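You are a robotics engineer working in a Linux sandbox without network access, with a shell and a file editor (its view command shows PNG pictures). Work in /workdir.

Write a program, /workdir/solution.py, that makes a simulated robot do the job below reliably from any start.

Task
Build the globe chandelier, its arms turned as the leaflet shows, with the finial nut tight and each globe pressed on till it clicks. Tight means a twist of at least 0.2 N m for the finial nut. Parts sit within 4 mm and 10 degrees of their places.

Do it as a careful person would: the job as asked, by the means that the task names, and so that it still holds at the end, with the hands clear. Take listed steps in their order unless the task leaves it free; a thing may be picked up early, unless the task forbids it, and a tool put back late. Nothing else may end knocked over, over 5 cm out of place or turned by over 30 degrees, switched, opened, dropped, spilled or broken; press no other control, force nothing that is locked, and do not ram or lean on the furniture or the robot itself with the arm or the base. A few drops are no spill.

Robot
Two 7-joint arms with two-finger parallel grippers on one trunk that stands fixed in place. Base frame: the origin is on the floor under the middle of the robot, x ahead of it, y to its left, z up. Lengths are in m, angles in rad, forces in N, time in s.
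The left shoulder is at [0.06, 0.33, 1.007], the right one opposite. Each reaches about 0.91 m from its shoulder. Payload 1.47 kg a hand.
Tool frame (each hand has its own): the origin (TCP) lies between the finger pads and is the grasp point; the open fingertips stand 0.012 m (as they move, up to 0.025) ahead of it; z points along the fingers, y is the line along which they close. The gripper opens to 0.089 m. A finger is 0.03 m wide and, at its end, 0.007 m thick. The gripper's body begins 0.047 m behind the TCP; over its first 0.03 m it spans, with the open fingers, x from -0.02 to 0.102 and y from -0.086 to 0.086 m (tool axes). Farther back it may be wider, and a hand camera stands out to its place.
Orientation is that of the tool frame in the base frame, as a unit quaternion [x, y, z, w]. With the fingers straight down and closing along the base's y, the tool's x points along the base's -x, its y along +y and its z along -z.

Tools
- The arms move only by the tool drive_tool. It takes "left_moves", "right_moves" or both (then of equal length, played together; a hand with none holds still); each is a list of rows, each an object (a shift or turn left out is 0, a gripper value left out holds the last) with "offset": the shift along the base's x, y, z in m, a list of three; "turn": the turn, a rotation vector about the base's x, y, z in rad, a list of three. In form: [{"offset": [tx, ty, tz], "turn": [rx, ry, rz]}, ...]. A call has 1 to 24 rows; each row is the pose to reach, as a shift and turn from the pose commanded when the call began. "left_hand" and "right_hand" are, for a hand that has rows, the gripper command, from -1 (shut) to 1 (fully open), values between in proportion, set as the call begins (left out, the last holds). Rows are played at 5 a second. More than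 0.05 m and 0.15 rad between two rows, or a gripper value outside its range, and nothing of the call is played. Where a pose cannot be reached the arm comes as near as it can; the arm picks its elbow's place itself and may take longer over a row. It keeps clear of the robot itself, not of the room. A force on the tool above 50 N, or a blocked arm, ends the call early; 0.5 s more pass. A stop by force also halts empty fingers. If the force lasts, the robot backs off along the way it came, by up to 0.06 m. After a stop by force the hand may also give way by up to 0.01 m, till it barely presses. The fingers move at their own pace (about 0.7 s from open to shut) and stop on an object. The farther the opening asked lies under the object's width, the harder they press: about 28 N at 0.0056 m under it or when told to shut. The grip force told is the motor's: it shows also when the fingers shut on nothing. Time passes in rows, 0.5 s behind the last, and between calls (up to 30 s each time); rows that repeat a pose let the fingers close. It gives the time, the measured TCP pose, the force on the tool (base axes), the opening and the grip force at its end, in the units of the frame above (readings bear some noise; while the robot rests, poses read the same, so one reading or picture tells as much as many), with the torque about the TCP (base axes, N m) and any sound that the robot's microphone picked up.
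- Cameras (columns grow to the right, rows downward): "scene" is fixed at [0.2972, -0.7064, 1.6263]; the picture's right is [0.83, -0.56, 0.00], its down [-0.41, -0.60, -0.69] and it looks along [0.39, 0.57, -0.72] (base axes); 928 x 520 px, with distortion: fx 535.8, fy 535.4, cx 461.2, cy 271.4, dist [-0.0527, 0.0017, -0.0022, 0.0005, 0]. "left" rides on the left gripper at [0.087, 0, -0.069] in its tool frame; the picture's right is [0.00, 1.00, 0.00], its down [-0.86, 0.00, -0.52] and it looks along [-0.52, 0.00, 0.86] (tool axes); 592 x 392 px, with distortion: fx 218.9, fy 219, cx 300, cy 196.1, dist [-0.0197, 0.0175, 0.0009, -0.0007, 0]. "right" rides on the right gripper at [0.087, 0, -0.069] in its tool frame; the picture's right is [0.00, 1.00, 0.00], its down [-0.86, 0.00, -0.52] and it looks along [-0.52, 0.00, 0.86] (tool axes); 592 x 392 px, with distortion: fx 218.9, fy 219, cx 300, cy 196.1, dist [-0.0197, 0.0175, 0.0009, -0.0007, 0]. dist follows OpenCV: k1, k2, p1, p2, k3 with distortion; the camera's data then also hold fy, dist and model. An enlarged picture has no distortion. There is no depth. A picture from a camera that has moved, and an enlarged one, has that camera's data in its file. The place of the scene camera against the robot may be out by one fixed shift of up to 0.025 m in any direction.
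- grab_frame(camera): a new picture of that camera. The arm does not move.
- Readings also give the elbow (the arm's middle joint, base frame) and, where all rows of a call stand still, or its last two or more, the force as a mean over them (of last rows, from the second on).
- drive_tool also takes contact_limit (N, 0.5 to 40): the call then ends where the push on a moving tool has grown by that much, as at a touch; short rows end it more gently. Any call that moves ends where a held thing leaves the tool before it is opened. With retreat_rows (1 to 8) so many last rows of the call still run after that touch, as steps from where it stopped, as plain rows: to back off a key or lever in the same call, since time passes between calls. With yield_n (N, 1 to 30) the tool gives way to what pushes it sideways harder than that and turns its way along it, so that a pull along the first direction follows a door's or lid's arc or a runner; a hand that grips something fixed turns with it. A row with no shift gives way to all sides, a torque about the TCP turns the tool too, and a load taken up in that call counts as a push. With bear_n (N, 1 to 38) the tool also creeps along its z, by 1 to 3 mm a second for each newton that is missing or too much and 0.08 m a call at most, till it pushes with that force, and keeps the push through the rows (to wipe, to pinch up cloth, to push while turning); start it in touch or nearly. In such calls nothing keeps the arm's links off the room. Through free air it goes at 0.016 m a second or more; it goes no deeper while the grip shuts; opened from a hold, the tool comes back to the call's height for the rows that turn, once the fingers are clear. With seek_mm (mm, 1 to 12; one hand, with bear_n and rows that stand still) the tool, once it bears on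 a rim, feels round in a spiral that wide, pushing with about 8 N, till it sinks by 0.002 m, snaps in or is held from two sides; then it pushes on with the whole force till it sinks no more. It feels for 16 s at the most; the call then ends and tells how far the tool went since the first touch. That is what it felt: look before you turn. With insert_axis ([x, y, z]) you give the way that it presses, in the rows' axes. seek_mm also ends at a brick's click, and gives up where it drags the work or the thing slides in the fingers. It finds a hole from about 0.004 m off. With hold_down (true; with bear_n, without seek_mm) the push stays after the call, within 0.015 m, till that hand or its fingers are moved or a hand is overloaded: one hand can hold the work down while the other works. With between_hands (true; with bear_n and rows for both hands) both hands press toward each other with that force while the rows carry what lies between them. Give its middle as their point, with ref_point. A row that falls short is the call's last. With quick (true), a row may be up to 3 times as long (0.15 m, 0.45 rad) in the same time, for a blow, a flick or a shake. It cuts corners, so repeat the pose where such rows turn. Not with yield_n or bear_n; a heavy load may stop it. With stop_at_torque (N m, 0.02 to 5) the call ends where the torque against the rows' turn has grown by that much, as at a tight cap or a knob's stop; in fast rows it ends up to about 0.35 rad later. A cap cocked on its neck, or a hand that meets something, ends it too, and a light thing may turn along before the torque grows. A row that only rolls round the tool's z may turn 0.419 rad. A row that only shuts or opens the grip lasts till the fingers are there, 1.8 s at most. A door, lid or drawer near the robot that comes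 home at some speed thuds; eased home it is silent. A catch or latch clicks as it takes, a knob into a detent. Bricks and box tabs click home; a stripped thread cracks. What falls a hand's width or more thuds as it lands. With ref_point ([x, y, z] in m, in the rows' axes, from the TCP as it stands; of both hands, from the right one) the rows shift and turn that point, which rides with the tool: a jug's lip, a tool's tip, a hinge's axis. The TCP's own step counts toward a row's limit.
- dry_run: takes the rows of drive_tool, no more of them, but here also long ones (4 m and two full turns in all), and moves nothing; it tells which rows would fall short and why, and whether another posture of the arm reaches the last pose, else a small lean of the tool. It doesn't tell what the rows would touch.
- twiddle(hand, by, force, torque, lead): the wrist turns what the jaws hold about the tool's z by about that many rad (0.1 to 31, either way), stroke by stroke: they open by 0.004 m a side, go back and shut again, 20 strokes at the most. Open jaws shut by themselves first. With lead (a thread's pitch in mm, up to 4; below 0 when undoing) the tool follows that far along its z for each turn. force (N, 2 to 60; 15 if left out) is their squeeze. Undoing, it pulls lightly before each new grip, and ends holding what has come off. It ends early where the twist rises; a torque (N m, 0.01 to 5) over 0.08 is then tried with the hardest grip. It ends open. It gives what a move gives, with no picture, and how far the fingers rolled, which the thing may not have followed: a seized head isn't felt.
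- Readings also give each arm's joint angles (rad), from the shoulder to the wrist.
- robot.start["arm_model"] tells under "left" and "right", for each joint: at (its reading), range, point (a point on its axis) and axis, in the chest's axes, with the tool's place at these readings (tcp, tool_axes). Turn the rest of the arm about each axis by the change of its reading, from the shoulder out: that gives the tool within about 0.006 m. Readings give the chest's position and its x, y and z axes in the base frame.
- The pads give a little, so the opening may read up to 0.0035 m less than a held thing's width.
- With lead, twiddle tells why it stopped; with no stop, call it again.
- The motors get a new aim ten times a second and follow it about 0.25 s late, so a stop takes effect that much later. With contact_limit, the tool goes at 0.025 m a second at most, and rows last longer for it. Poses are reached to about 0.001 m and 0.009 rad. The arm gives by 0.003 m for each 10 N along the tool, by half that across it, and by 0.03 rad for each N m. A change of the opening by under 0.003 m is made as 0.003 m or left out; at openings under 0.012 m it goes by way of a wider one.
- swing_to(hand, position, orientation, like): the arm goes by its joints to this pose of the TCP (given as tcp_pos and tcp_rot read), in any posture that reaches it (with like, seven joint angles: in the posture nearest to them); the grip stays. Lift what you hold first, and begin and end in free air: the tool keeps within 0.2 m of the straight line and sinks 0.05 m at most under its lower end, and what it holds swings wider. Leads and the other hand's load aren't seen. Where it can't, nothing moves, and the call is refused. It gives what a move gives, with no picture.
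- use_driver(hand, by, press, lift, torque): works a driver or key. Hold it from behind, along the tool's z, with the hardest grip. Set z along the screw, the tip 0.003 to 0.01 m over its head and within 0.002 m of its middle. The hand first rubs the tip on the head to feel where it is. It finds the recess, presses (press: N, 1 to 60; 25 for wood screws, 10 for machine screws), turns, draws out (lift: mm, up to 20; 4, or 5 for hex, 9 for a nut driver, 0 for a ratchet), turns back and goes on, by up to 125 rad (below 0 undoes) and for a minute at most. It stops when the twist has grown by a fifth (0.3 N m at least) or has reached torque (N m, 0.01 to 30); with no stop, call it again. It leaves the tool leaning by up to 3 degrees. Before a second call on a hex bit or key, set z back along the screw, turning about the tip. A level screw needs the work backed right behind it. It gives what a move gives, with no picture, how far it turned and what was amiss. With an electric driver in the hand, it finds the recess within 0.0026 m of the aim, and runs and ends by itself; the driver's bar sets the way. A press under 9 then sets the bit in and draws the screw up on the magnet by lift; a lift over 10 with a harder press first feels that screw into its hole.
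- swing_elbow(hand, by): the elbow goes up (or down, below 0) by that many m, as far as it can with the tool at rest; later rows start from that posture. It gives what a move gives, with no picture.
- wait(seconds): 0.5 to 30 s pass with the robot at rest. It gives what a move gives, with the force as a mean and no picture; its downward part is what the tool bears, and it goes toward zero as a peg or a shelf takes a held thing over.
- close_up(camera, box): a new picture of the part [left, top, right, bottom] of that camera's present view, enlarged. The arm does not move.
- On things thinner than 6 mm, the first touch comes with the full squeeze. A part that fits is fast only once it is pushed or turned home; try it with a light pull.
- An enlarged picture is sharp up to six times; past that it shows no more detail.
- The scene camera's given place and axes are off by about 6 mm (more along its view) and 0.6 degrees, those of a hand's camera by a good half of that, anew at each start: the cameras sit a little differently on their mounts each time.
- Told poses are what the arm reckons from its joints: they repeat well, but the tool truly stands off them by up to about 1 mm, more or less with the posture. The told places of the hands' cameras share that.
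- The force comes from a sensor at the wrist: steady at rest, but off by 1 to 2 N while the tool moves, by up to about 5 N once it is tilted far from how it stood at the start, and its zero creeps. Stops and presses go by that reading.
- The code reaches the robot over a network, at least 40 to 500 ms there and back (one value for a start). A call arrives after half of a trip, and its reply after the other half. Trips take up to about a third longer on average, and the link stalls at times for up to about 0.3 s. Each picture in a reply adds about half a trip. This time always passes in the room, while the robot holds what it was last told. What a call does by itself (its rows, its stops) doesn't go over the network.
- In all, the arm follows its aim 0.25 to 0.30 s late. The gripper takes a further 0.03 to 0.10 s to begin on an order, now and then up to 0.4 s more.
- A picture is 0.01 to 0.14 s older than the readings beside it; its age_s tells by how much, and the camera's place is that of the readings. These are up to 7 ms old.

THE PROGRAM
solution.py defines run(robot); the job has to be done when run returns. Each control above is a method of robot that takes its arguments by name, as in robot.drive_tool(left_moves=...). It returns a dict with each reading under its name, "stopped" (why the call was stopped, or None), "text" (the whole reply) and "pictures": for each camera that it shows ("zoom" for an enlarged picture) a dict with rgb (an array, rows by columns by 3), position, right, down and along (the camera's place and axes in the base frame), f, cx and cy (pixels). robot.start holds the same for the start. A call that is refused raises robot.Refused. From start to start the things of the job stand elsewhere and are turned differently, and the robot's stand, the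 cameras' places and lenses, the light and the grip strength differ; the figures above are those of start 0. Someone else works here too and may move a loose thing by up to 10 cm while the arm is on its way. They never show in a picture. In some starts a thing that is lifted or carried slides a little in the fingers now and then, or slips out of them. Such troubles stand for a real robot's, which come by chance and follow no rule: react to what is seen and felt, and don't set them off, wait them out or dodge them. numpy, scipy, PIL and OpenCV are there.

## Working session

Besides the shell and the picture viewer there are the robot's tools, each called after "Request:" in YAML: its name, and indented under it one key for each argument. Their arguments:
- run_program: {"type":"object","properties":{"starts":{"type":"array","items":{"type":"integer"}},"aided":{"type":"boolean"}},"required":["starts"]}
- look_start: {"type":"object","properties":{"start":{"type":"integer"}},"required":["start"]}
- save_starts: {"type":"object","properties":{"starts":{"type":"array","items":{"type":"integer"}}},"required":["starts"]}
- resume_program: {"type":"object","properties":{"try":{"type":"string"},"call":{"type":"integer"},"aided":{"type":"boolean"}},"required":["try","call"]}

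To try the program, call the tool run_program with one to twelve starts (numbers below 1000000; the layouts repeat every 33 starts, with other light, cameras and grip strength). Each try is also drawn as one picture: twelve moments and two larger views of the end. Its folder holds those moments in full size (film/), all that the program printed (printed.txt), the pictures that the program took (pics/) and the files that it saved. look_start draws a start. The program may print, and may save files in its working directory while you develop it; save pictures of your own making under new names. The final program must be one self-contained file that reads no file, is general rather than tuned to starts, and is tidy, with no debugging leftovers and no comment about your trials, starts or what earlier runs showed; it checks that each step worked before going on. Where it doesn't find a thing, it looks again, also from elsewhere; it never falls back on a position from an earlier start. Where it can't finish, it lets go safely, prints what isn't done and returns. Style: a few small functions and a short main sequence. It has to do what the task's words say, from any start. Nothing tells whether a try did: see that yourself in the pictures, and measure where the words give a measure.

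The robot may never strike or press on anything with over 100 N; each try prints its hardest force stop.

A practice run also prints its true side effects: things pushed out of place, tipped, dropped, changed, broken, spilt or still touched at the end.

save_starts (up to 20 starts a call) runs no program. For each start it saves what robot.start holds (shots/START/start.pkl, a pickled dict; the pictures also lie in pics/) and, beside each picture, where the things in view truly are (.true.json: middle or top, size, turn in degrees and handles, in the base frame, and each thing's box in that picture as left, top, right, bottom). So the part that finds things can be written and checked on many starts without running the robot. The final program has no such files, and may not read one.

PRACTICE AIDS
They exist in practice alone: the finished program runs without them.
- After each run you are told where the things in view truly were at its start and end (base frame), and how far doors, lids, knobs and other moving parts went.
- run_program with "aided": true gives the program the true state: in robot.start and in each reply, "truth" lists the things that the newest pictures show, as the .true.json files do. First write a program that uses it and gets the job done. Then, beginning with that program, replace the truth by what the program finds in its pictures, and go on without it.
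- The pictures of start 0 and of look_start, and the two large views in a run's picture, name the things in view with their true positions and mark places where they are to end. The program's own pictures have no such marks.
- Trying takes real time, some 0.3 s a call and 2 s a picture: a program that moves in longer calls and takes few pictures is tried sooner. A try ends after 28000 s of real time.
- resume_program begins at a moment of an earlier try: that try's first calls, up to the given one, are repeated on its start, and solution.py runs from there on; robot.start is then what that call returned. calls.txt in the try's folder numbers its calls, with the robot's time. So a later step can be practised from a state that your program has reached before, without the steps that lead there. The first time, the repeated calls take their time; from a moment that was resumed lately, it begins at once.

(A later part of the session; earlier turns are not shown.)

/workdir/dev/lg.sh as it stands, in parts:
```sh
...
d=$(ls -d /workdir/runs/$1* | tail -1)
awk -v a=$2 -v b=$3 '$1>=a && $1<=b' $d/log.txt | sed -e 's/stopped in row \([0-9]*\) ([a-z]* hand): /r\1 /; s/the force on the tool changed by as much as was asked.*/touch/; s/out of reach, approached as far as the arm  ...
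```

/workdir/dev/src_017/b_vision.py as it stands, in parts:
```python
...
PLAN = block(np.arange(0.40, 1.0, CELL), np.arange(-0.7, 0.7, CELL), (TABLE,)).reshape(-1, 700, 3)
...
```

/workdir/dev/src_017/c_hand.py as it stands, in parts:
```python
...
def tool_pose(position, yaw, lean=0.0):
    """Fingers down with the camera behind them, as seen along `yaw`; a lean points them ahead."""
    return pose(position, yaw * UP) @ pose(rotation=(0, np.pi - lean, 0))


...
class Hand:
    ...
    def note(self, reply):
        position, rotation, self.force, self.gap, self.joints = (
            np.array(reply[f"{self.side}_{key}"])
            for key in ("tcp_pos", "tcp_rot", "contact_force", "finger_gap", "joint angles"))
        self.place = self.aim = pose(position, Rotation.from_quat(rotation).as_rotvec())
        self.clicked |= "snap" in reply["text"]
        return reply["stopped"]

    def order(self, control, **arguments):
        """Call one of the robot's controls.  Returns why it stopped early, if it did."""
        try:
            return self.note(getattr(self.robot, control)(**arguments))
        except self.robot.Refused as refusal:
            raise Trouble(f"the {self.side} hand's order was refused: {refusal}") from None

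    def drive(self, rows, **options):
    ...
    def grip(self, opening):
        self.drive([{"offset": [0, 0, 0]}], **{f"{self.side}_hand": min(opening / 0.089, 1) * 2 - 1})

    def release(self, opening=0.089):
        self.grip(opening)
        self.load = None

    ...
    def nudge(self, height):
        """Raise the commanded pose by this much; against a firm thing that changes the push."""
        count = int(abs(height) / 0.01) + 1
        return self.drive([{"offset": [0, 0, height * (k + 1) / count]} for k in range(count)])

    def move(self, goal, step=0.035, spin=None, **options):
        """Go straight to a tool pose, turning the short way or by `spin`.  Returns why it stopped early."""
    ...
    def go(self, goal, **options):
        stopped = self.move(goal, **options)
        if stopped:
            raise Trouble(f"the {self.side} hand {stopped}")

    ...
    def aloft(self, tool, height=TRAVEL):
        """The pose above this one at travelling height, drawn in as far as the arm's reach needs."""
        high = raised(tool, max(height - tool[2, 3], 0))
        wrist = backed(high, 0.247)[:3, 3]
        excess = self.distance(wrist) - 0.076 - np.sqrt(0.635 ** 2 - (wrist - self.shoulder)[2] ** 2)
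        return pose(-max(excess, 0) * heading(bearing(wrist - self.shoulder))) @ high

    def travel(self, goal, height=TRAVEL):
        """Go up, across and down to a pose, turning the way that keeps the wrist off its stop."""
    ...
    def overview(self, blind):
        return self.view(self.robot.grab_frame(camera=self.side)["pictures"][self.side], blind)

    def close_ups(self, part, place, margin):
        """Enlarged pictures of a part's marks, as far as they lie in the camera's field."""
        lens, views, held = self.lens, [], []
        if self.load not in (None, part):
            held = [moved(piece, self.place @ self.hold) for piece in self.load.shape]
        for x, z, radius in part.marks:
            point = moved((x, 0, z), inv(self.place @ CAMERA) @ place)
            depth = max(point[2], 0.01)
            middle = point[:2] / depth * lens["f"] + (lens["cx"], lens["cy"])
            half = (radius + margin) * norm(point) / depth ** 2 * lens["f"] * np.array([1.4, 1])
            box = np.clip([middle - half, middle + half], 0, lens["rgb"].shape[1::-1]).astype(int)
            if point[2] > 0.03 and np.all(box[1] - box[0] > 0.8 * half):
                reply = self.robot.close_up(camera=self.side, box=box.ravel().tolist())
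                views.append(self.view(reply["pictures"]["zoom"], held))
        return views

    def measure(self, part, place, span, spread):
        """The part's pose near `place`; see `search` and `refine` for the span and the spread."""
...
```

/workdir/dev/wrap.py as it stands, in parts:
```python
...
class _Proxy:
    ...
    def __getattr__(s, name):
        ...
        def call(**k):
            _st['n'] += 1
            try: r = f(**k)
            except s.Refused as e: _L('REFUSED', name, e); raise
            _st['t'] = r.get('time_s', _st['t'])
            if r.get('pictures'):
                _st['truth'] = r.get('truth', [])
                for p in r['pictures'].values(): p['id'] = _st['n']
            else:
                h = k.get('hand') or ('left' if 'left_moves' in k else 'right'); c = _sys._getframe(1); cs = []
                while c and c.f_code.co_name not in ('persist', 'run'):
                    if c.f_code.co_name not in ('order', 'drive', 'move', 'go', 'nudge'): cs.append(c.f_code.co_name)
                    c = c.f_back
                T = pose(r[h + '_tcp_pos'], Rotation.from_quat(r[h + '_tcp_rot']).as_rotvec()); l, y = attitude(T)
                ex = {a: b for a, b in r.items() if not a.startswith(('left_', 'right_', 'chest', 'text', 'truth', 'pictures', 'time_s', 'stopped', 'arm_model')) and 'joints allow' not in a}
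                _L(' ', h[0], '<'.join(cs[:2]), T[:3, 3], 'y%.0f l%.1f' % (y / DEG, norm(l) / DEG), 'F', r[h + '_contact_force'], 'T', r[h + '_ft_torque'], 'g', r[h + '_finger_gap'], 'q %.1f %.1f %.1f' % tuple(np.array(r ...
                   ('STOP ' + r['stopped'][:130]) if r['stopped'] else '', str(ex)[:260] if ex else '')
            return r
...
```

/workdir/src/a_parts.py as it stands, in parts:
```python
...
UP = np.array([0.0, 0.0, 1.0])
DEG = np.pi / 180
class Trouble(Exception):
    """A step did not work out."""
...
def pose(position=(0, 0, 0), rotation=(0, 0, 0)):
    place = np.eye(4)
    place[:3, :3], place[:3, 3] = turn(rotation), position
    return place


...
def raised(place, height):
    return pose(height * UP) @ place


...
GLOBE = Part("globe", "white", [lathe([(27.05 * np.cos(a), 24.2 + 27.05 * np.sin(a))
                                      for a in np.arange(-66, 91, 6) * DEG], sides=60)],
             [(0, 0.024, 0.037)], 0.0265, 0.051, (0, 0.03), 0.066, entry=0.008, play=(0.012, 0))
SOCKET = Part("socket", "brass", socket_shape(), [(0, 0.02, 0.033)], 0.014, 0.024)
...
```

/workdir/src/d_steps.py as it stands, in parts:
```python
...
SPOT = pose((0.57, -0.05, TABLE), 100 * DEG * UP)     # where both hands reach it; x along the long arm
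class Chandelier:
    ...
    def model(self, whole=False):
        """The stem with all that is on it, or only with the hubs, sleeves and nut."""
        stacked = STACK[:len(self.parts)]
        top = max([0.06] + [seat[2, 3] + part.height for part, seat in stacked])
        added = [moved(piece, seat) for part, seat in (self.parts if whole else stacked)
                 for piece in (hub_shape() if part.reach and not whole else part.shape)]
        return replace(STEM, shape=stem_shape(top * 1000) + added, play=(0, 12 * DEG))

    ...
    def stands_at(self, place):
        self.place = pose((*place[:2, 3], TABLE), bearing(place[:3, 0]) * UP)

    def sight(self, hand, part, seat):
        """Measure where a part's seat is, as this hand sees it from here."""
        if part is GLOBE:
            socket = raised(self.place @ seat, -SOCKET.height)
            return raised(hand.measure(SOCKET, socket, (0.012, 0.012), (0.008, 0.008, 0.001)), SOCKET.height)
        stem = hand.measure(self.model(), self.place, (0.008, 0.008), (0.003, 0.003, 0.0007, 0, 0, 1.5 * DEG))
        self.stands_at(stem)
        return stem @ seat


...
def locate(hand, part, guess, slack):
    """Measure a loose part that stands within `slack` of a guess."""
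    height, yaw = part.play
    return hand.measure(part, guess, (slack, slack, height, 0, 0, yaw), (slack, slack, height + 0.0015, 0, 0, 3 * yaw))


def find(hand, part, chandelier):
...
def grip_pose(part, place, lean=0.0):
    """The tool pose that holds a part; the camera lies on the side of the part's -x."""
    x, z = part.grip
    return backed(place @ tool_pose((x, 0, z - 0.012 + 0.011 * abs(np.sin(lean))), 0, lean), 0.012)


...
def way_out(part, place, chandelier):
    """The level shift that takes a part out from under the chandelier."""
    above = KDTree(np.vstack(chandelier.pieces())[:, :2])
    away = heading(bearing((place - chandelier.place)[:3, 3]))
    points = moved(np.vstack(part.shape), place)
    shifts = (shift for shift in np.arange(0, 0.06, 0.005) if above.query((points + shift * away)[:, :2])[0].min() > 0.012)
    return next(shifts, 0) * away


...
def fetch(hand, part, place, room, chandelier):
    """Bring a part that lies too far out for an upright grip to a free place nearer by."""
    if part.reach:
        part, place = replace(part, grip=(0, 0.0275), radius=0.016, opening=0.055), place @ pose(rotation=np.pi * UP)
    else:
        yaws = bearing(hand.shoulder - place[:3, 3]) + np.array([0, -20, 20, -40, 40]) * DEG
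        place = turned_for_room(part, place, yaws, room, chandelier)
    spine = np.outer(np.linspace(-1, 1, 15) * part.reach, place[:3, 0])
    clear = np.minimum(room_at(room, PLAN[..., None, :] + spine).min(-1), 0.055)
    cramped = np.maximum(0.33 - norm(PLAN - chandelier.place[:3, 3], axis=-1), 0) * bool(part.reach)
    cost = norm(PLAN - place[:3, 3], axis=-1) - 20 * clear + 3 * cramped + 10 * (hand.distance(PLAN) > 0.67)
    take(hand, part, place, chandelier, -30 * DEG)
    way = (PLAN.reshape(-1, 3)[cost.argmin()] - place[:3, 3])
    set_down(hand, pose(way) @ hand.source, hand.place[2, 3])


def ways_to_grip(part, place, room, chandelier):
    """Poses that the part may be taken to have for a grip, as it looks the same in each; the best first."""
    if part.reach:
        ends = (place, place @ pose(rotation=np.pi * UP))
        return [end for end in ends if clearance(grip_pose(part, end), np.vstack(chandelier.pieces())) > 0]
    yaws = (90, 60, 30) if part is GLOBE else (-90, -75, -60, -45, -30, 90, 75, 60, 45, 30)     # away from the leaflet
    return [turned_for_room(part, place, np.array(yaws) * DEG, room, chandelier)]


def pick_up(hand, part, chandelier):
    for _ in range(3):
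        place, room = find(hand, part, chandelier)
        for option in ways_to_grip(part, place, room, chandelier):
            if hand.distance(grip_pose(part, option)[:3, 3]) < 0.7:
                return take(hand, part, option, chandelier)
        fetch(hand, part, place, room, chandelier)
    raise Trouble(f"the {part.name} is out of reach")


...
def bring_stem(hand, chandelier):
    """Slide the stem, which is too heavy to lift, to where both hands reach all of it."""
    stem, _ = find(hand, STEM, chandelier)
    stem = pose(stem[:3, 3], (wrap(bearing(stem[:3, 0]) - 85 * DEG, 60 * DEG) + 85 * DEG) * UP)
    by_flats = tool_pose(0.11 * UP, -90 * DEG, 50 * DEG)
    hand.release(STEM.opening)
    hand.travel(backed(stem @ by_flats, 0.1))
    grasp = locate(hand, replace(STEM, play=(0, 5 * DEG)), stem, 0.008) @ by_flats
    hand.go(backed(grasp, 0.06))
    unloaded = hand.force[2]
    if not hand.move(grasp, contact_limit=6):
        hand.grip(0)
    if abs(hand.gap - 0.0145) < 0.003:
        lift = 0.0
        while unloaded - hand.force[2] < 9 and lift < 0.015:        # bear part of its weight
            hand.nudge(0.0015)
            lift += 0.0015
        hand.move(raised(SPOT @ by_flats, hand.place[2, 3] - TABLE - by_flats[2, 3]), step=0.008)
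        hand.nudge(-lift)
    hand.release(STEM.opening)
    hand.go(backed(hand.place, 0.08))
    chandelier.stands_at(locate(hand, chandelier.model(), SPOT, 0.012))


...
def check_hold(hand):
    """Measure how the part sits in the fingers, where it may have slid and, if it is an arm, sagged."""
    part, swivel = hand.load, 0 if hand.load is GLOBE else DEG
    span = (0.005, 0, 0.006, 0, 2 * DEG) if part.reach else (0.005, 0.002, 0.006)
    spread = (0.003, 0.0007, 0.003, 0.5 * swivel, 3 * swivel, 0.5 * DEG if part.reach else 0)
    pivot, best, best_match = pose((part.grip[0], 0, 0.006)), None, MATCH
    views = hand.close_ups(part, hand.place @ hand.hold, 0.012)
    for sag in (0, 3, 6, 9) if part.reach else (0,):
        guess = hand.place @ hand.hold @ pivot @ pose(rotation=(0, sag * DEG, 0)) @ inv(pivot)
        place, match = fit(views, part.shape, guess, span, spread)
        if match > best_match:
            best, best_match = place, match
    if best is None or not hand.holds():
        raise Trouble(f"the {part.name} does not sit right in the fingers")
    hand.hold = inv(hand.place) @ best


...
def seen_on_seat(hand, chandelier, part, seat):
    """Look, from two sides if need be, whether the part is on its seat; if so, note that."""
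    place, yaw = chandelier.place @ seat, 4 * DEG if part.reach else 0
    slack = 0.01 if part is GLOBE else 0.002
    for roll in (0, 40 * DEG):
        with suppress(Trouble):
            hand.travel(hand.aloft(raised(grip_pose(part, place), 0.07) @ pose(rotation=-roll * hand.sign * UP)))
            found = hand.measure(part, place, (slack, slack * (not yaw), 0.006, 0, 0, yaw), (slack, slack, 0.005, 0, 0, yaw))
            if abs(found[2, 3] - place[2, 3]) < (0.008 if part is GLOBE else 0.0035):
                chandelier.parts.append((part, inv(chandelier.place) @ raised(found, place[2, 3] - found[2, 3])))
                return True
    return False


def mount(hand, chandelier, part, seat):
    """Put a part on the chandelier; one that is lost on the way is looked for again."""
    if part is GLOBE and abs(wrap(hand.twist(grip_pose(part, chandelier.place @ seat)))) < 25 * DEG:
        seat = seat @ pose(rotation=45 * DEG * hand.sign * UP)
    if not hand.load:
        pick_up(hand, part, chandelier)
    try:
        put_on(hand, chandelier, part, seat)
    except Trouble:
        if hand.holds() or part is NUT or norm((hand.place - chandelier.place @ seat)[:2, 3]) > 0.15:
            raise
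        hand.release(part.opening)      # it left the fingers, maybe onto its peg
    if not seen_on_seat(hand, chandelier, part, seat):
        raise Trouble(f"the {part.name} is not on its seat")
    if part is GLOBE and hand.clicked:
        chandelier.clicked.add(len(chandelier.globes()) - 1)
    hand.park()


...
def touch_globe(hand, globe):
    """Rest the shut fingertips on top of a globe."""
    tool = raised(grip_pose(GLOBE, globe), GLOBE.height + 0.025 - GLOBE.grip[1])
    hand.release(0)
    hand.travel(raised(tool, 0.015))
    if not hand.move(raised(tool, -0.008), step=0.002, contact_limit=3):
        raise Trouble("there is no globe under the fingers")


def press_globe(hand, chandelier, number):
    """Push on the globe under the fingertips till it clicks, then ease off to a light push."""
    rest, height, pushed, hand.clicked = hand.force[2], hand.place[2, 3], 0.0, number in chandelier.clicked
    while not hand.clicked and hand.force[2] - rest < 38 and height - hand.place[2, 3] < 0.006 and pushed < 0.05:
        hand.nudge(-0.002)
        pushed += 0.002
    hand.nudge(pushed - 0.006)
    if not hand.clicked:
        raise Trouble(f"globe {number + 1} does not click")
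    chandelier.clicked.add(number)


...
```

```bash
cd /workdir && for d in runs/01[4678]_start*; do grep -E "left the tool|not in the fingers|not where it should" $d/log.txt | grep -E "STOP|PRINT" | sed -e 's/ F \[.*g / g /; s/stopped in row//g' | awk -v d=${d#runs/} '{print d, $0}' | cut -c1-150; done
```

```text
014_start0 73 125s   l take<pick_up [0.6088 0.3184 0.8458] y-2 l0.1 g left the tool; the commanded pose is now the measured one 
014_start0 75 127s PRINT trouble: the long arm is not in the fingers
014_start0 93 158s   l travel<look_past_load [0.6081 0.3175 0.9577] y-2 l0.2 g left the tool; the commanded pose is now the measured one {'heard': 'th
014_start0 177 324s   l take<pick_up [0.6661 0.419  0.8214] y7 l0.3 g left the tool; the commanded pose is now the measured one 
014_start0 179 327s PRINT trouble: the medium arm is not in the fingers
014_start1 134 214s   l travel<look_past_load [0.6264 0.4257 0.8758] y-11 l0.3 g left the tool; the commanded pose is now the measured one 
014_start6 199 306s PRINT trouble: the medium arm is not in the fingers
016_start11 161 236s   l travel<look_past_load [0.6159 0.3975 0.9663] y-3 l0.2 g left the tool; the commanded pose is now the measured one {'heard': '
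016_start11 161 236s PRINT Trying again: the left hand  4 (left hand): the held thing left the tool; the commanded pose is now the measured one.
016_start12 107 160s PRINT Trying again: the sleeve is not in the fingers.
016_start12 212 315s PRINT Trying again: the short arm is not in the fingers.
016_start12 228 336s PRINT Trying again: the short arm is not in the fingers.
016_start12 248 362s PRINT Trying again: the short arm is not in the fingers.
016_start12 264 384s PRINT Trying again: the short arm is not in the fingers.
016_start12 284 409s PRINT Trying again: the short arm is not in the fingers.
016_start12 300 434s PRINT Trying again: the short arm is not in the fingers.
016_start12 320 459s PRINT Trying again: the short arm is not in the fingers.
016_start12 336 481s PRINT Stopped: the short arm is not in the fingers. Not done: putting on the short arm, putting on the finial nut, putting on the
016_start7 200 287s   l travel<look_past_load [0.6649 0.2184 1.0072] y12 l0.2 g left the tool; the commanded pose is now the measured one {'heard': 't
016_start7 200 287s PRINT Trying again: the left hand  5 (left hand): the held thing left the tool; the commanded pose is now the measured one.
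016_start7 246 346s PRINT Trying again: the finial nut is not in the fingers.
017_start15 198 362s PRINT Trying again: the short arm is not in the fingers.
017_start16 227 361s   l travel<park [ 0.5436 -0.0675  1.0183] y39 l2.6 g left the tool; the commanded pose is now the measured one 
017_start17 76 126s   l take<pick_up [0.6284 0.3196 0.8506] y-6 l0.3 g left the tool; the commanded pose is now the measured one 
017_start17 78 128s PRINT Trying again: the long arm is not in the fingers.
017_start17 97 157s   l travel<look_past_load [0.624  0.3172 0.9603] y-4 l0.3 g left the tool; the commanded pose is now the measured one {'heard': 't
017_start17 97 157s PRINT Trying again: the left hand  4 (left hand): the held thing left the tool; the commanded pose is now the measured one.
017_start18 146 219s   l take<pick_up [0.7255 0.3976 0.82  ] y-4 l0.0 g left the tool; the commanded pose is now the measured one 
017_start18 148 221s PRINT Trying again: the medium arm is not in the fingers.
017_start18 167 247s   l travel<look_past_load [0.7234 0.3957 0.8583] y-3 l0.3 g left the tool; the commanded pose is now the measured one 
017_start18 167 247s PRINT Trying again: the left hand  1 (left hand): the held thing left the tool; the commanded pose is now the measured one.
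017_start47 499 759s   l take<fetch [0.6949 0.1329 0.8531] y-170 l30.1 g left the tool; the commanded pose is now the measured one 
017_start47 501 761s PRINT Trying again: the short arm is not in the fingers.
018_start16 156 251s PRINT Trying again: the medium arm is not in the fingers.
018_start36 171 256s PRINT Trying again: the medium arm is not in the fingers.
018_start40 146 208s PRINT Trying again: the medium arm is not where it should be.
018_start40 241 356s   l travel<look_past_load [0.6653 0.2187 0.9741] y12 l0.2 g left the tool; the commanded pose is now the measured one {'heard': '
018_start40 241 356s PRINT Trying again: the left hand  4 (left hand): the held thing left the tool; the commanded pose is now the measured one.
```

```bash
cd /workdir && python - <<'EOF'
def sub(p, pairs):
    s = open(p).read()
    for a, b in pairs:
        assert s.count(a) == 1, (p, a, s.count(a))
        s = s.replace(a, b)
    open(p, 'w').write(s)

sub('src/c_hand.py', [
('''    def order(self, control, **arguments):
        """Call one of the robot's controls.  Returns why it stopped early, if it did."""
        try:
            return self.note(getattr(self.robot, control)(**arguments))
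        except self.robot.Refused as refusal:
            raise Trouble(f"the {self.side} hand's order was refused: {refusal}") from None
''', '''    def call(self, control, **arguments):
        try:
            return getattr(self.robot, control)(**arguments)
        except self.robot.Refused as refusal:
            raise Trouble(f"the {self.side} hand's order was refused: {refusal}") from None

    def order(self, control, **arguments):
        """Call a control that moves the hand.  Returns why it stopped early, if it did."""
        return self.note(self.call(control, **arguments))
'''),
('self.robot.grab_frame(camera=self.side)["pictures"]', 'self.call("grab_frame", camera=self.side)["pictures"]'),
('self.robot.close_up(camera=self.side, box', 'self.call("close_up", camera=self.side, box'),
('''            raise Trouble(f"the {self.side} hand {stopped}")''', '''            raise Trouble(f"a move {stopped}")'''),
])

sub('src/d_steps.py', [
('hand.measure(SOCKET, socket, (0.012, 0.012), (0.008, 0.008, 0.001))', 'hand.measure(SOCKET, socket, (0.015, 0.015), (0.01, 0.01, 0.001))'),
('''    shifts = (shift for shift in np.arange(0, 0.06, 0.005) if above.query((points + shift * away)[:, :2])[0].min() > 0.012)
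    return next(shifts, 0) * away
''', '''    for distance in np.arange(0, 0.06, 0.005):
        if above.query((points + distance * away)[:, :2])[0].min() > 0.012:
            return distance * away
    return np.zeros(3)
'''),
('''    height, yaw = part.play
    return hand.measure(part, guess, (slack, slack, height, 0, 0, yaw), (slack, slack, height + 0.0015, 0, 0, 3 * yaw))
''', '''    height, yaw = part.play
    span, spread = (slack, slack, height, 0, 0, yaw), (slack, slack, height + 0.0015, 0, 0, 3 * yaw)
    return hand.measure(part, guess, span, spread)
'''),
('''    if part.reach:
        part, place = replace(part, grip=(0, 0.0275), radius=0.016, opening=0.055), place @ pose(rotation=np.pi * UP)
''', '''    if part.reach:      # an arm is fetched by its hub, where it hangs level
        part = replace(part, grip=(0, 0.0275), radius=0.016, opening=0.055)
        place = place @ pose(rotation=np.pi * UP)
'''),
('''    way = (PLAN.reshape(-1, 3)[cost.argmin()] - place[:3, 3])
''', '''    way = PLAN.reshape(-1, 3)[cost.argmin()] - place[:3, 3]
'''),
('''    yaws = (90, 60, 30) if part is GLOBE else (-90, -75, -60, -45, -30, 90, 75, 60, 45, 30)     # away from the leaflet
''', '''    yaws = (90, 60, 30) if part is GLOBE else (-90, -75, -60, -45, -30, 90, 75, 60, 45, 30)
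'''),
('''def pick_up(hand, part, chandelier):
''', '''def pick_up(hand, part, chandelier):
    """Find a part and take it upright, fetching it nearer first if need be."""
'''),
('''    chandelier.stands_at(locate(hand, chandelier.model(), SPOT, 0.012))
''', '''    chandelier.stands_at(locate(hand, chandelier.model(), SPOT, 0.018))
    if norm((chandelier.place - SPOT)[:2, 3]) > 0.018:
        raise Trouble("the stem has not come all the way")
'''),
('for sag in (0, 3, 6, 9) if part.reach else (0,):', 'for sag in (0, 3, -3, 6, 9) if part.reach else (0,):'),
('''    place, yaw = chandelier.place @ seat, 4 * DEG if part.reach else 0
    slack = 0.01 if part is GLOBE else 0.002
    for roll in (0, 40 * DEG):
        with suppress(Trouble):
            hand.travel(hand.aloft(raised(grip_pose(part, place), 0.07) @ pose(rotation=-roll * hand.sign * UP)))
            found = hand.measure(part, place, (slack, slack * (not yaw), 0.006, 0, 0, yaw), (slack, slack, 0.005, 0, 0, yaw))
''', '''    place, yaw = chandelier.place @ seat, 4 * DEG if part.reach else 0
    slack = 0.014 if part is GLOBE else 0.002
    span, spread = (slack, 0 if yaw else slack, 0.006, 0, 0, yaw), (slack, slack, 0.005, 0, 0, yaw)
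    for roll in (0, 40 * DEG):
        with suppress(Trouble):
            hand.travel(hand.aloft(raised(grip_pose(part, place), 0.07) @ pose(rotation=-roll * hand.sign * UP)))
            found = hand.measure(part, place, span, spread)
'''),
('''        seat = seat @ pose(rotation=45 * DEG * hand.sign * UP)
''', '''        seat = seat @ pose(rotation=45 * DEG * hand.sign * UP)      # keeps the wrist off its stop
'''),
('''    tool = raised(grip_pose(GLOBE, globe), GLOBE.height + 0.025 - GLOBE.grip[1])
    hand.release(0)
    hand.travel(raised(tool, 0.015))
    if not hand.move(raised(tool, -0.008), step=0.002, contact_limit=3):
''', '''    on_top = tool_pose((GLOBE.height + 0.025) * UP, 0)
    hand.release(0)
    hand.travel(raised(globe @ on_top, 0.02))
    tool = hand.measure(GLOBE, globe, (0.016, 0.016, 0.006), (0.014, 0.014, 0.005)) @ on_top
    hand.go(raised(tool, 0.01))
    if not hand.move(raised(tool, -0.008), step=0.002, contact_limit=3):
'''),
('''    rest, height, pushed, hand.clicked = hand.force[2], hand.place[2, 3], 0.0, number in chandelier.clicked
    while not hand.clicked and hand.force[2] - rest < 38 and height - hand.place[2, 3] < 0.006 and pushed < 0.05:
        hand.nudge(-0.002)
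        pushed += 0.002
''', '''    rest, height, pushed = hand.force[2], hand.place[2, 3], 0.0
    hand.clicked = number in chandelier.clicked
    for _ in range(25):
        if hand.clicked or hand.force[2] - rest > 38 or height - hand.place[2, 3] > 0.006:
            break
        stopped = hand.nudge(-0.002)
        pushed = 0.0 if stopped else pushed + 0.002
'''),
])
EOF
sed -i "s/('order', 'drive', 'move', 'go', 'nudge')/('call', 'order', 'drive', 'move', 'go', 'nudge')/" dev/wrap.py
dev/build.sh dev; awk 'length>118 {print FILENAME": "FNR": "length}' src/*.py
```

```text
1034 solution.py
```

Request:
run_program:
  starts: [33,42,43,44,45,46,48,49,50,51,52,67]
  aided: true

```text
start 33: the program ran to its end; ended at 1188 s after 658 calls; force stops 0; side effects: none; picture: runs/019_start33/film.png
truly, at the start (base frame, m): chandelier stem middle [0.739, 0.041, 0.835], turned -73.0 degrees; long brass arm middle [0.69, 0.315, 0.76], turned -2.0 degrees; spacer sleeve middle [0.576, -0.455, 0.755], turned -101.0 degrees; medium brass arm middle [0.728, 0.425, 0.76], turned 7.0 degrees; spacer sleeve middle [0.71, -0.396, 0.755], turned -92.0 degrees; short brass arm middle [0.673, 0.242, 0.76], turned 8.0 degrees; opal globe middle [0.569, -0.25, 0.775], turned -90.0 degrees; opal globe middle [0.654, -0.25, 0.775], turned -90.0 degrees; opal globe middle [0.739, -0.25, 0.775], turned -90.0 degrees; opal globe middle [0.569, -0.335, 0.775], turned -90.0 degrees; opal globe middle [0.654, -0.335, 0.775], turned -90.0 degrees; opal globe middle [0.739, -0.335, 0.775], turned -90.0 degrees; finial nut middle [0.758, -0.461, 0.753], turned -103.0 degrees; leaflet middle [0.902, -0.393, 0.873], turned -90.0 degrees
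truly, at the end (base frame, m): chandelier stem middle [0.58, -0.051, 0.835], turned -80.0 degrees; long brass arm middle [0.58, -0.05, 0.82], turned -80.0 degrees; medium brass arm middle [0.58, -0.05, 0.87], turned -20.0 degrees; short brass arm middle [0.58, -0.051, 0.92], turned 40.0 degrees; opal globe middle [0.554, 0.097, 0.849], turned 131.0 degrees; opal globe middle [0.607, -0.198, 0.849], turned -80.0 degrees; opal globe middle [0.472, -0.012, 0.899], turned -169.0 degrees; opal globe middle [0.689, -0.089, 0.899], turned 40.0 degrees; opal globe middle [0.519, -0.102, 0.949], turned -123.0 degrees; opal globe middle [0.641, 0.001, 0.949], turned 101.0 degrees; finial nut middle [0.58, -0.051, 0.933], turned -113.0 degrees
139 225s Trying again: a move stopped in row 6 (left hand): the held thing left the tool; the comma
156 249s Trying again: the medium arm is not in the fingers.
177 280s Trying again: the medium arm is not in the fingers.
193 302s Trying again: the medium arm is not in the fingers.
214 337s Trying again: the medium arm is not in the fingers.
230 363s Trying again: the medium arm is not in the fingers.
656 1182s The chandelier is built.

start 42: the program ran to its end; ended at 1045 s after 576 calls; force stops 0; side effects: none; picture: runs/019_start42/film.png
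truly, at the start (base frame, m): chandelier stem middle [0.682, 0.025, 0.835], turned -83.0 degrees; long brass arm middle [0.699, 0.305, 0.76], turned 5.0 degrees; spacer sleeve middle [0.567, -0.441, 0.755], turned -61.0 degrees; medium brass arm middle [0.641, 0.409, 0.76], turned 3.0 degrees; spacer sleeve middle [0.715, -0.439, 0.755], turned -66.0 degrees; short brass arm middle [0.734, 0.228, 0.76], turned 4.0 degrees; opal globe middle [0.569, -0.25, 0.775], turned -90.0 degrees; opal globe middle [0.654, -0.25, 0.775], turned -90.0 degrees; opal globe middle [0.739, -0.25, 0.775], turned -90.0 degrees; opal globe middle [0.569, -0.335, 0.775], turned -90.0 degrees; opal globe middle [0.654, -0.335, 0.775], turned -90.0 degrees; opal globe middle [0.739, -0.335, 0.775], turned -90.0 degrees; finial nut middle [0.77, -0.443, 0.753], turned -79.0 degrees
truly, at the end (base frame, m): chandelier stem middle [0.578, -0.051, 0.835], turned -80.0 degrees; long brass arm middle [0.578, -0.051, 0.82], turned -80.0 degrees; spacer sleeve middle [0.579, -0.051, 0.885], turned -171.0 degrees; medium brass arm middle [0.578, -0.051, 0.87], turned -21.0 degrees; spacer sleeve middle [0.578, -0.051, 0.835], turned 179.0 degrees; short brass arm middle [0.578, -0.051, 0.92], turned 39.0 degrees; opal globe middle [0.553, 0.097, 0.849], turned 139.0 degrees; opal globe middle [0.603, -0.199, 0.849], turned -81.0 degrees; opal globe middle [0.471, -0.01, 0.899], turned 161.0 degrees; opal globe middle [0.686, -0.092, 0.899], turned 39.0 degrees; opal globe middle [0.516, -0.102, 0.949], turned -124.0 degrees; opal globe middle [0.64, 0.0, 0.949], turned 46.0 degrees; finial nut middle [0.578, -0.051, 0.933], turned -87.0 degrees
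112 170s Trying again: the sleeve is not in the fingers.
574 1040s The chandelier is built.

start 43: the program ran to its end; ended at 980 s after 539 calls; force stops 0; side effects: none; picture: runs/019_start43/film.png
truly, at the start (base frame, m): chandelier stem middle [0.685, 0.001, 0.835], turned -126.0 degrees; long brass arm middle [0.685, 0.318, 0.76], turned 1.0 degrees; spacer sleeve middle [0.547, -0.439, 0.755], turned -71.0 degrees; medium brass arm middle [0.697, 0.399, 0.76], turned 3.0 degrees; spacer sleeve middle [0.688, -0.46, 0.755], turned -123.0 degrees; short brass arm middle [0.641, 0.222, 0.76], turned -26.0 degrees; opal globe middle [0.569, -0.25, 0.775], turned -90.0 degrees; opal globe middle [0.654, -0.25, 0.775], turned -90.0 degrees; opal globe middle [0.739, -0.25, 0.775], turned -90.0 degrees; opal globe middle [0.569, -0.334, 0.775], turned -85.0 degrees; opal globe middle [0.654, -0.335, 0.775], turned -90.0 degrees; opal globe middle [0.739, -0.335, 0.775], turned -90.0 degrees; finial nut middle [0.812, -0.411, 0.753], turned -58.0 degrees
truly, at the end (base frame, m): chandelier stem middle [0.586, -0.046, 0.835], turned -139.0 degrees; long brass arm middle [0.586, -0.046, 0.82], turned -80.0 degrees; medium brass arm middle [0.586, -0.046, 0.87], turned -19.0 degrees; short brass arm middle [0.586, -0.046, 0.92], turned 40.0 degrees; opal globe middle [0.56, 0.102, 0.849], turned 131.0 degrees; opal globe middle [0.613, -0.194, 0.849], turned -79.0 degrees; opal globe middle [0.478, -0.008, 0.899], turned 162.0 degrees; opal globe middle [0.695, -0.084, 0.899], turned 45.0 degrees; opal globe middle [0.647, 0.006, 0.949], turned 41.0 degrees
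537 974s The chandelier is built.

start 44: the program ran to its end; ended at 994 s after 547 calls; force stops 0; side effects: none; picture: runs/019_start44/film.png
truly, at the start (base frame, m): chandelier stem middle [0.731, 0.024, 0.835], turned -114.0 degrees; long brass arm middle [0.664, 0.327, 0.76], turned 1.0 degrees; spacer sleeve middle [0.562, -0.464, 0.755], turned -70.0 degrees; medium brass arm middle [0.676, 0.395, 0.76], turned -3.0 degrees; spacer sleeve middle [0.771, -0.405, 0.755], turned -84.0 degrees; short brass arm middle [0.707, 0.209, 0.76], turned 13.0 degrees; opal globe middle [0.569, -0.25, 0.775], turned -90.0 degrees; opal globe middle [0.654, -0.25, 0.775], turned -90.0 degrees; opal globe middle [0.739, -0.25, 0.775], turned -90.0 degrees; opal globe middle [0.569, -0.335, 0.775], turned -90.0 degrees; opal globe middle [0.654, -0.335, 0.775], turned -90.0 degrees; opal globe middle [0.739, -0.335, 0.775], turned -90.0 degrees; finial nut middle [0.695, -0.407, 0.753], turned -88.0 degrees
truly, at the end (base frame, m): chandelier stem middle [0.581, -0.049, 0.835], turned -80.0 degrees; long brass arm middle [0.581, -0.049, 0.82], turned -81.0 degrees; spacer sleeve middle [0.581, -0.049, 0.835], turned -67.0 degrees; medium brass arm middle [0.581, -0.049, 0.87], turned -20.0 degrees; short brass arm middle [0.581, -0.049, 0.92], turned 40.0 degrees; opal globe middle [0.556, 0.099, 0.849], turned 139.0 degrees; opal globe middle [0.605, -0.197, 0.849], turned -81.0 degrees; opal globe middle [0.473, -0.009, 0.899], turned 160.0 degrees; opal globe middle [0.689, -0.089, 0.899], turned 39.0 degrees; opal globe middle [0.642, 0.002, 0.949], turned 40.0 degrees
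545 990s The chandelier is built.

start 45: the program ran to its end; ended at 974 s after 543 calls; force stops 0; side effects: none; picture: runs/019_start45/film.png
truly, at the start (base frame, m): chandelier stem middle [0.762, 0.006, 0.835], turned -99.0 degrees; long brass arm middle [0.73, 0.31, 0.76], turned 1.0 degrees; spacer sleeve middle [0.617, -0.472, 0.755], turned -79.0 degrees; medium brass arm middle [0.743, 0.413, 0.76], turned 5.0 degrees; spacer sleeve middle [0.689, -0.468, 0.755], turned -107.0 degrees; short brass arm middle [0.603, 0.158, 0.76], turned 18.0 degrees; opal globe middle [0.569, -0.25, 0.775], turned -90.0 degrees; opal globe middle [0.654, -0.25, 0.775], turned -90.0 degrees; opal globe middle [0.739, -0.25, 0.775], turned -90.0 degrees; opal globe middle [0.569, -0.335, 0.775], turned -90.0 degrees; opal globe middle [0.654, -0.335, 0.775], turned -90.0 degrees; opal globe middle [0.739, -0.335, 0.775], turned -90.0 degrees; finial nut middle [0.756, -0.45, 0.753], turned -98.0 degrees
truly, at the end (base frame, m): chandelier stem middle [0.572, -0.049, 0.835], turned -80.0 degrees; long brass arm middle [0.572, -0.049, 0.82], turned -79.0 degrees; spacer sleeve middle [0.572, -0.049, 0.835], turned -122.0 degrees; medium brass arm middle [0.572, -0.049, 0.87], turned -20.0 degrees; spacer sleeve middle [0.571, -0.05, 0.885], turned 114.0 degrees; short brass arm middle [0.572, -0.049, 0.92], turned -141.0 degrees; opal globe middle [0.544, 0.098, 0.849], turned 142.0 degrees; opal globe middle [0.6, -0.197, 0.849], turned -80.0 degrees; opal globe middle [0.464, -0.01, 0.899], turned 161.0 degrees; opal globe middle [0.68, -0.089, 0.899], turned 40.0 degrees; opal globe middle [0.51, -0.1, 0.949], turned -124.0 degrees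; opal globe middle [0.634, 0.001, 0.949], turned 40.0 degrees; finial nut middle [0.572, -0.049, 0.933], turned -111.0 degrees
541 970s The chandelier is built.

start 46: the program ran to its end; ended at 978 s after 535 calls; force stops 0; side effects: none; picture: runs/019_start46/film.png
truly, at the start (base frame, m): chandelier stem middle [0.705, 0.043, 0.835], turned -83.0 degrees; long brass arm middle [0.682, 0.301, 0.76], turned -4.0 degrees; spacer sleeve middle [0.66, -0.475, 0.755], turned -110.0 degrees; medium brass arm middle [0.755, 0.429, 0.76], turned 32.0 degrees; spacer sleeve middle [0.597, -0.407, 0.755], turned -99.0 degrees; short brass arm middle [0.71, 0.196, 0.76], turned -12.0 degrees; opal globe middle [0.567, -0.25, 0.775], turned -90.0 degrees; opal globe middle [0.654, -0.25, 0.775], turned -90.0 degrees; opal globe middle [0.739, -0.25, 0.775], turned -90.0 degrees; opal globe middle [0.568, -0.334, 0.775], turned -98.0 degrees; opal globe middle [0.654, -0.335, 0.775], turned -90.0 degrees; opal globe middle [0.739, -0.335, 0.775], turned -90.0 degrees; finial nut middle [0.817, -0.444, 0.753], turned -109.0 degrees
truly, at the end (base frame, m): chandelier stem middle [0.568, -0.053, 0.835], turned -79.0 degrees; long brass arm middle [0.568, -0.053, 0.82], turned -79.0 degrees; medium brass arm middle [0.568, -0.053, 0.87], turned -19.0 degrees; short brass arm middle [0.568, -0.053, 0.92], turned 41.0 degrees; opal globe middle [0.54, 0.095, 0.849], turned 132.0 degrees; opal globe middle [0.596, -0.2, 0.849], turned -79.0 degrees; opal globe middle [0.459, -0.015, 0.899], turned 163.0 degrees; opal globe middle [0.676, -0.091, 0.899], turned 33.0 degrees; opal globe middle [0.507, -0.105, 0.949], turned -123.0 degrees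; opal globe middle [0.629, 0.0, 0.949], turned 42.0 degrees; finial nut middle [0.568, -0.053, 0.933], turned -116.0 degrees
533 973s The chandelier is built.

start 48: the program ran to its end; ended at 969 s after 525 calls; force stops 1, the hardest at 50 N; side effects: none; picture: runs/019_start48/film.png
truly, at the start (base frame, m): chandelier stem middle [0.733, 0.046, 0.835], turned -109.0 degrees; long brass arm middle [0.692, 0.318, 0.76], turned -2.0 degrees; spacer sleeve middle [0.535, -0.417, 0.755], turned -75.0 degrees; medium brass arm middle [0.734, 0.429, 0.76], turned 25.0 degrees; spacer sleeve middle [0.586, -0.414, 0.755], turned -62.0 degrees; short brass arm middle [0.691, 0.22, 0.76], turned -9.0 degrees; opal globe middle [0.569, -0.25, 0.775], turned -90.0 degrees; opal globe middle [0.654, -0.25, 0.775], turned -90.0 degrees; opal globe middle [0.739, -0.25, 0.775], turned -90.0 degrees; opal globe middle [0.569, -0.335, 0.775], turned -90.0 degrees; opal globe middle [0.654, -0.335, 0.775], turned -90.0 degrees; opal globe middle [0.739, -0.335, 0.775], turned -90.0 degrees; finial nut middle [0.734, -0.422, 0.753], turned -87.0 degrees
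truly, at the end (base frame, m): chandelier stem middle [0.575, -0.05, 0.835], turned -81.0 degrees; long brass arm middle [0.575, -0.05, 0.82], turned -81.0 degrees; spacer sleeve middle [0.576, -0.05, 0.885], turned 158.0 degrees; medium brass arm middle [0.575, -0.05, 0.87], turned -21.0 degrees; spacer sleeve middle [0.575, -0.05, 0.835], turned -176.0 degrees; short brass arm middle [0.575, -0.05, 0.92], turned 37.0 degrees; opal globe middle [0.552, 0.098, 0.849], turned 129.0 degrees; opal globe middle [0.598, -0.198, 0.849], turned -82.0 degrees; opal globe middle [0.468, -0.008, 0.899], turned 159.0 degrees; opal globe middle [0.682, -0.092, 0.899], turned 38.0 degrees; opal globe middle [0.639, -0.001, 0.949], turned 39.0 degrees; finial nut middle [0.575, -0.05, 0.933], turned -100.0 degrees
523 965s The chandelier is built.

start 49: the program ran to its end; ended at 982 s after 549 calls; force stops 0; side effects: none; picture: runs/019_start49/film.png
truly, at the start (base frame, m): chandelier stem middle [0.699, 0.023, 0.835], turned -109.0 degrees; long brass arm middle [0.697, 0.329, 0.76], turned 1.0 degrees; spacer sleeve middle [0.574, -0.415, 0.755], turned -93.0 degrees; medium brass arm middle [0.632, 0.415, 0.76], turned 0.0 degrees; spacer sleeve middle [0.665, -0.44, 0.755], turned -98.0 degrees; short brass arm middle [0.618, 0.243, 0.76], turned 13.0 degrees; opal globe middle [0.569, -0.25, 0.775], turned -90.0 degrees; opal globe middle [0.654, -0.25, 0.775], turned -90.0 degrees; opal globe middle [0.739, -0.25, 0.775], turned -90.0 degrees; opal globe middle [0.569, -0.335, 0.775], turned -90.0 degrees; opal globe middle [0.654, -0.335, 0.775], turned -90.0 degrees; opal globe middle [0.739, -0.335, 0.775], turned -90.0 degrees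; finial nut middle [0.795, -0.422, 0.753], turned -62.0 degrees
truly, at the end (base frame, m): chandelier stem middle [0.571, -0.043, 0.835], turned -80.0 degrees; long brass arm middle [0.572, -0.043, 0.82], turned -79.0 degrees; medium brass arm middle [0.571, -0.043, 0.87], turned -21.0 degrees; spacer sleeve middle [0.571, -0.043, 0.835], turned -94.0 degrees; short brass arm middle [0.572, -0.043, 0.92], turned 40.0 degrees; opal globe middle [0.544, 0.105, 0.849], turned 130.0 degrees; opal globe middle [0.599, -0.19, 0.849], turned -86.0 degrees; opal globe middle [0.464, -0.003, 0.899], turned 161.0 degrees; opal globe middle [0.679, -0.083, 0.899], turned 44.0 degrees; opal globe middle [0.633, 0.009, 0.949], turned 36.0 degrees
192 294s Trying again: a move stopped in row 5 (left hand): the held thing left the tool; the comma
547 978s The chandelier is built.

start 50: the program ran to its end; ended at 1048 s after 537 calls; force stops 0; side effects: none; picture: runs/019_start50/film.png
truly, at the start (base frame, m): chandelier stem middle [0.711, -0.037, 0.835], turned -96.0 degrees; long brass arm middle [0.709, 0.313, 0.76], turned -5.0 degrees; spacer sleeve middle [0.585, -0.429, 0.755], turned -95.0 degrees; medium brass arm middle [0.641, 0.418, 0.76], turned 13.0 degrees; spacer sleeve middle [0.702, -0.409, 0.755], turned -94.0 degrees; short brass arm middle [0.68, 0.228, 0.76], turned 8.0 degrees; opal globe middle [0.569, -0.25, 0.775], turned -90.0 degrees; opal globe middle [0.654, -0.25, 0.775], turned -90.0 degrees; opal globe middle [0.739, -0.25, 0.775], turned -90.0 degrees; opal globe middle [0.569, -0.335, 0.775], turned -90.0 degrees; opal globe middle [0.654, -0.335, 0.775], turned -90.0 degrees; opal globe middle [0.739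, -0.335, 0.775], turned -90.0 degrees; finial nut middle [0.7, -0.457, 0.753], turned -105.0 degrees
truly, at the end (base frame, m): chandelier stem middle [0.577, -0.05, 0.835], turned -80.0 degrees; long brass arm middle [0.577, -0.05, 0.82], turned -80.0 degrees; spacer sleeve middle [0.577, -0.05, 0.835], turned -101.0 degrees; medium brass arm middle [0.577, -0.05, 0.87], turned -20.0 degrees; short brass arm middle [0.577, -0.05, 0.92], turned 41.0 degrees; opal globe middle [0.552, 0.098, 0.849], turned 131.0 degrees; opal globe middle [0.602, -0.198, 0.849], turned -79.0 degrees; opal globe middle [0.469, -0.011, 0.899], turned 162.0 degrees; opal globe middle [0.685, -0.089, 0.899], turned 40.0 degrees; opal globe middle [0.637, 0.003, 0.949], turned 47.0 degrees
196 326s Trying again: the short arm is not in the fingers.
535 1044s The chandelier is built.

start 51: the program ran to its end; ended at 919 s after 526 calls; force stops 0; side effects: none; picture: runs/019_start51/film.png
truly, at the start (base frame, m): chandelier stem middle [0.69, 0.025, 0.835], turned -55.0 degrees; long brass arm middle [0.681, 0.301, 0.76], turned 2.0 degrees; spacer sleeve middle [0.625, -0.46, 0.755], turned -95.0 degrees; medium brass arm middle [0.785, 0.395, 0.76], turned -4.0 degrees; spacer sleeve middle [0.669, -0.444, 0.755], turned -99.0 degrees; short brass arm middle [0.66, 0.182, 0.76], turned 4.0 degrees; opal globe middle [0.569, -0.25, 0.775], turned -90.0 degrees; opal globe middle [0.654, -0.25, 0.775], turned -90.0 degrees; opal globe middle [0.739, -0.25, 0.775], turned -90.0 degrees; opal globe middle [0.569, -0.335, 0.775], turned -90.0 degrees; opal globe middle [0.654, -0.335, 0.775], turned -90.0 degrees; opal globe middle [0.739, -0.335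, 0.775], turned -90.0 degrees; finial nut middle [0.711, -0.417, 0.753], turned -91.0 degrees
truly, at the end (base frame, m): chandelier stem middle [0.573, -0.052, 0.835], turned -19.0 degrees; long brass arm middle [0.573, -0.052, 0.82], turned -79.0 degrees; spacer sleeve middle [0.573, -0.052, 0.835], turned 150.0 degrees; medium brass arm middle [0.573, -0.052, 0.87], turned -20.0 degrees; spacer sleeve middle [0.573, -0.052, 0.885], turned 135.0 degrees; short brass arm middle [0.573, -0.052, 0.92], turned -140.0 degrees; opal globe middle [0.545, 0.095, 0.849], turned 131.0 degrees; opal globe middle [0.601, -0.2, 0.849], turned -79.0 degrees; opal globe middle [0.465, -0.012, 0.899], turned 162.0 degrees; opal globe middle [0.681, -0.092, 0.899], turned 40.0 degrees; opal globe middle [0.512, -0.104, 0.949], turned -124.0 degrees; opal globe middle [0.634, -0.001, 0.949], turned 41.0 degrees; finial nut middle [0.573, -0.052, 0.933], turned -95.0 degrees
524 915s The chandelier is built.

start 52: the program ran to its end; ended at 963 s after 522 calls; force stops 0; side effects: none; picture: runs/019_start52/film.png
truly, at the start (base frame, m): chandelier stem middle [0.748, -0.014, 0.835], turned -75.0 degrees; long brass arm middle [0.677, 0.312, 0.76], turned -7.0 degrees; spacer sleeve middle [0.665, -0.464, 0.755], turned -74.0 degrees; medium brass arm middle [0.706, 0.414, 0.76], turned 4.0 degrees; spacer sleeve middle [0.555, -0.439, 0.755], turned -128.0 degrees; short brass arm middle [0.701, 0.184, 0.76], turned -12.0 degrees; opal globe middle [0.569, -0.25, 0.775], turned -90.0 degrees; opal globe middle [0.654, -0.25, 0.775], turned -90.0 degrees; opal globe middle [0.739, -0.25, 0.775], turned -90.0 degrees; opal globe middle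 [0.569, -0.335, 0.775], turned -90.0 degrees; opal globe middle [0.654, -0.335, 0.775], turned -90.0 degrees; opal globe middle [0.739, -0.335, 0.775], turned -90.0 degrees; finial nut middle [0.711, -0.425, 0.753], turned -85.0 degrees; leaflet middle [0.902, -0.344, 0.873], turned -84.0 degrees
truly, at the end (base frame, m): chandelier stem middle [0.569, -0.051, 0.835], turned -80.0 degrees; long brass arm middle [0.569, -0.051, 0.82], turned -81.0 degrees; spacer sleeve middle [0.569, -0.052, 0.835], turned 131.0 degrees; medium brass arm middle [0.569, -0.051, 0.87], turned -21.0 degrees; spacer sleeve middle [0.569, -0.052, 0.885], turned -121.0 degrees; short brass arm middle [0.569, -0.051, 0.92], turned 38.0 degrees; opal globe middle [0.545, 0.097, 0.849], turned 131.0 degrees; opal globe middle [0.593, -0.199, 0.849], turned -80.0 degrees; opal globe middle [0.462, -0.01, 0.899], turned 161.0 degrees; opal globe middle [0.676, -0.093, 0.899], turned 40.0 degrees; opal globe middle [0.505, -0.1, 0.949], turned -124.0 degrees; opal globe middle [0.632, -0.003, 0.949], turned 101.0 degrees; finial nut middle [0.569, -0.051, 0.933], turned -98.0 degrees
520 959s The chandelier is built.

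start 67: the program ran to its end; ended at 916 s after 519 calls; force stops 0; side effects: none; picture: runs/019_start67/film.png
truly, at the start (base frame, m): chandelier stem middle [0.674, -0.006, 0.835], turned -57.0 degrees; long brass arm middle [0.706, 0.303, 0.76], turned -5.0 degrees; spacer sleeve middle [0.586, -0.407, 0.755], turned -86.0 degrees; medium brass arm middle [0.686, 0.415, 0.76], turned -11.0 degrees; spacer sleeve middle [0.65, -0.431, 0.755], turned -60.0 degrees; short brass arm middle [0.696, 0.203, 0.76], turned -3.0 degrees; opal globe middle [0.569, -0.25, 0.775], turned -90.0 degrees; opal globe middle [0.654, -0.25, 0.775], turned -90.0 degrees; opal globe middle [0.739, -0.25, 0.775], turned -90.0 degrees; opal globe middle [0.569, -0.335, 0.775], turned -90.0 degrees; opal globe middle [0.654, -0.335, 0.775], turned -90.0 degrees; opal globe middle [0.739, -0.337, 0.775], turned -87.0 degrees; finial nut middle [0.726, -0.424, 0.753], turned -87.0 degrees
truly, at the end (base frame, m): chandelier stem middle [0.572, -0.05, 0.835], turned -20.0 degrees; long brass arm middle [0.572, -0.05, 0.82], turned -80.0 degrees; medium brass arm middle [0.572, -0.05, 0.87], turned -21.0 degrees; spacer sleeve middle [0.572, -0.051, 0.835], turned -110.0 degrees; short brass arm middle [0.572, -0.05, 0.92], turned 39.0 degrees; opal globe middle [0.546, 0.097, 0.849], turned 131.0 degrees; opal globe middle [0.598, -0.198, 0.849], turned -80.0 degrees; opal globe middle [0.465, -0.009, 0.899], turned 162.0 degrees; opal globe middle [0.679, -0.092, 0.899], turned 10.0 degrees; opal globe middle [0.634, 0.0, 0.949], turned 44.0 degrees
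517 911s The chandelier is built.
```

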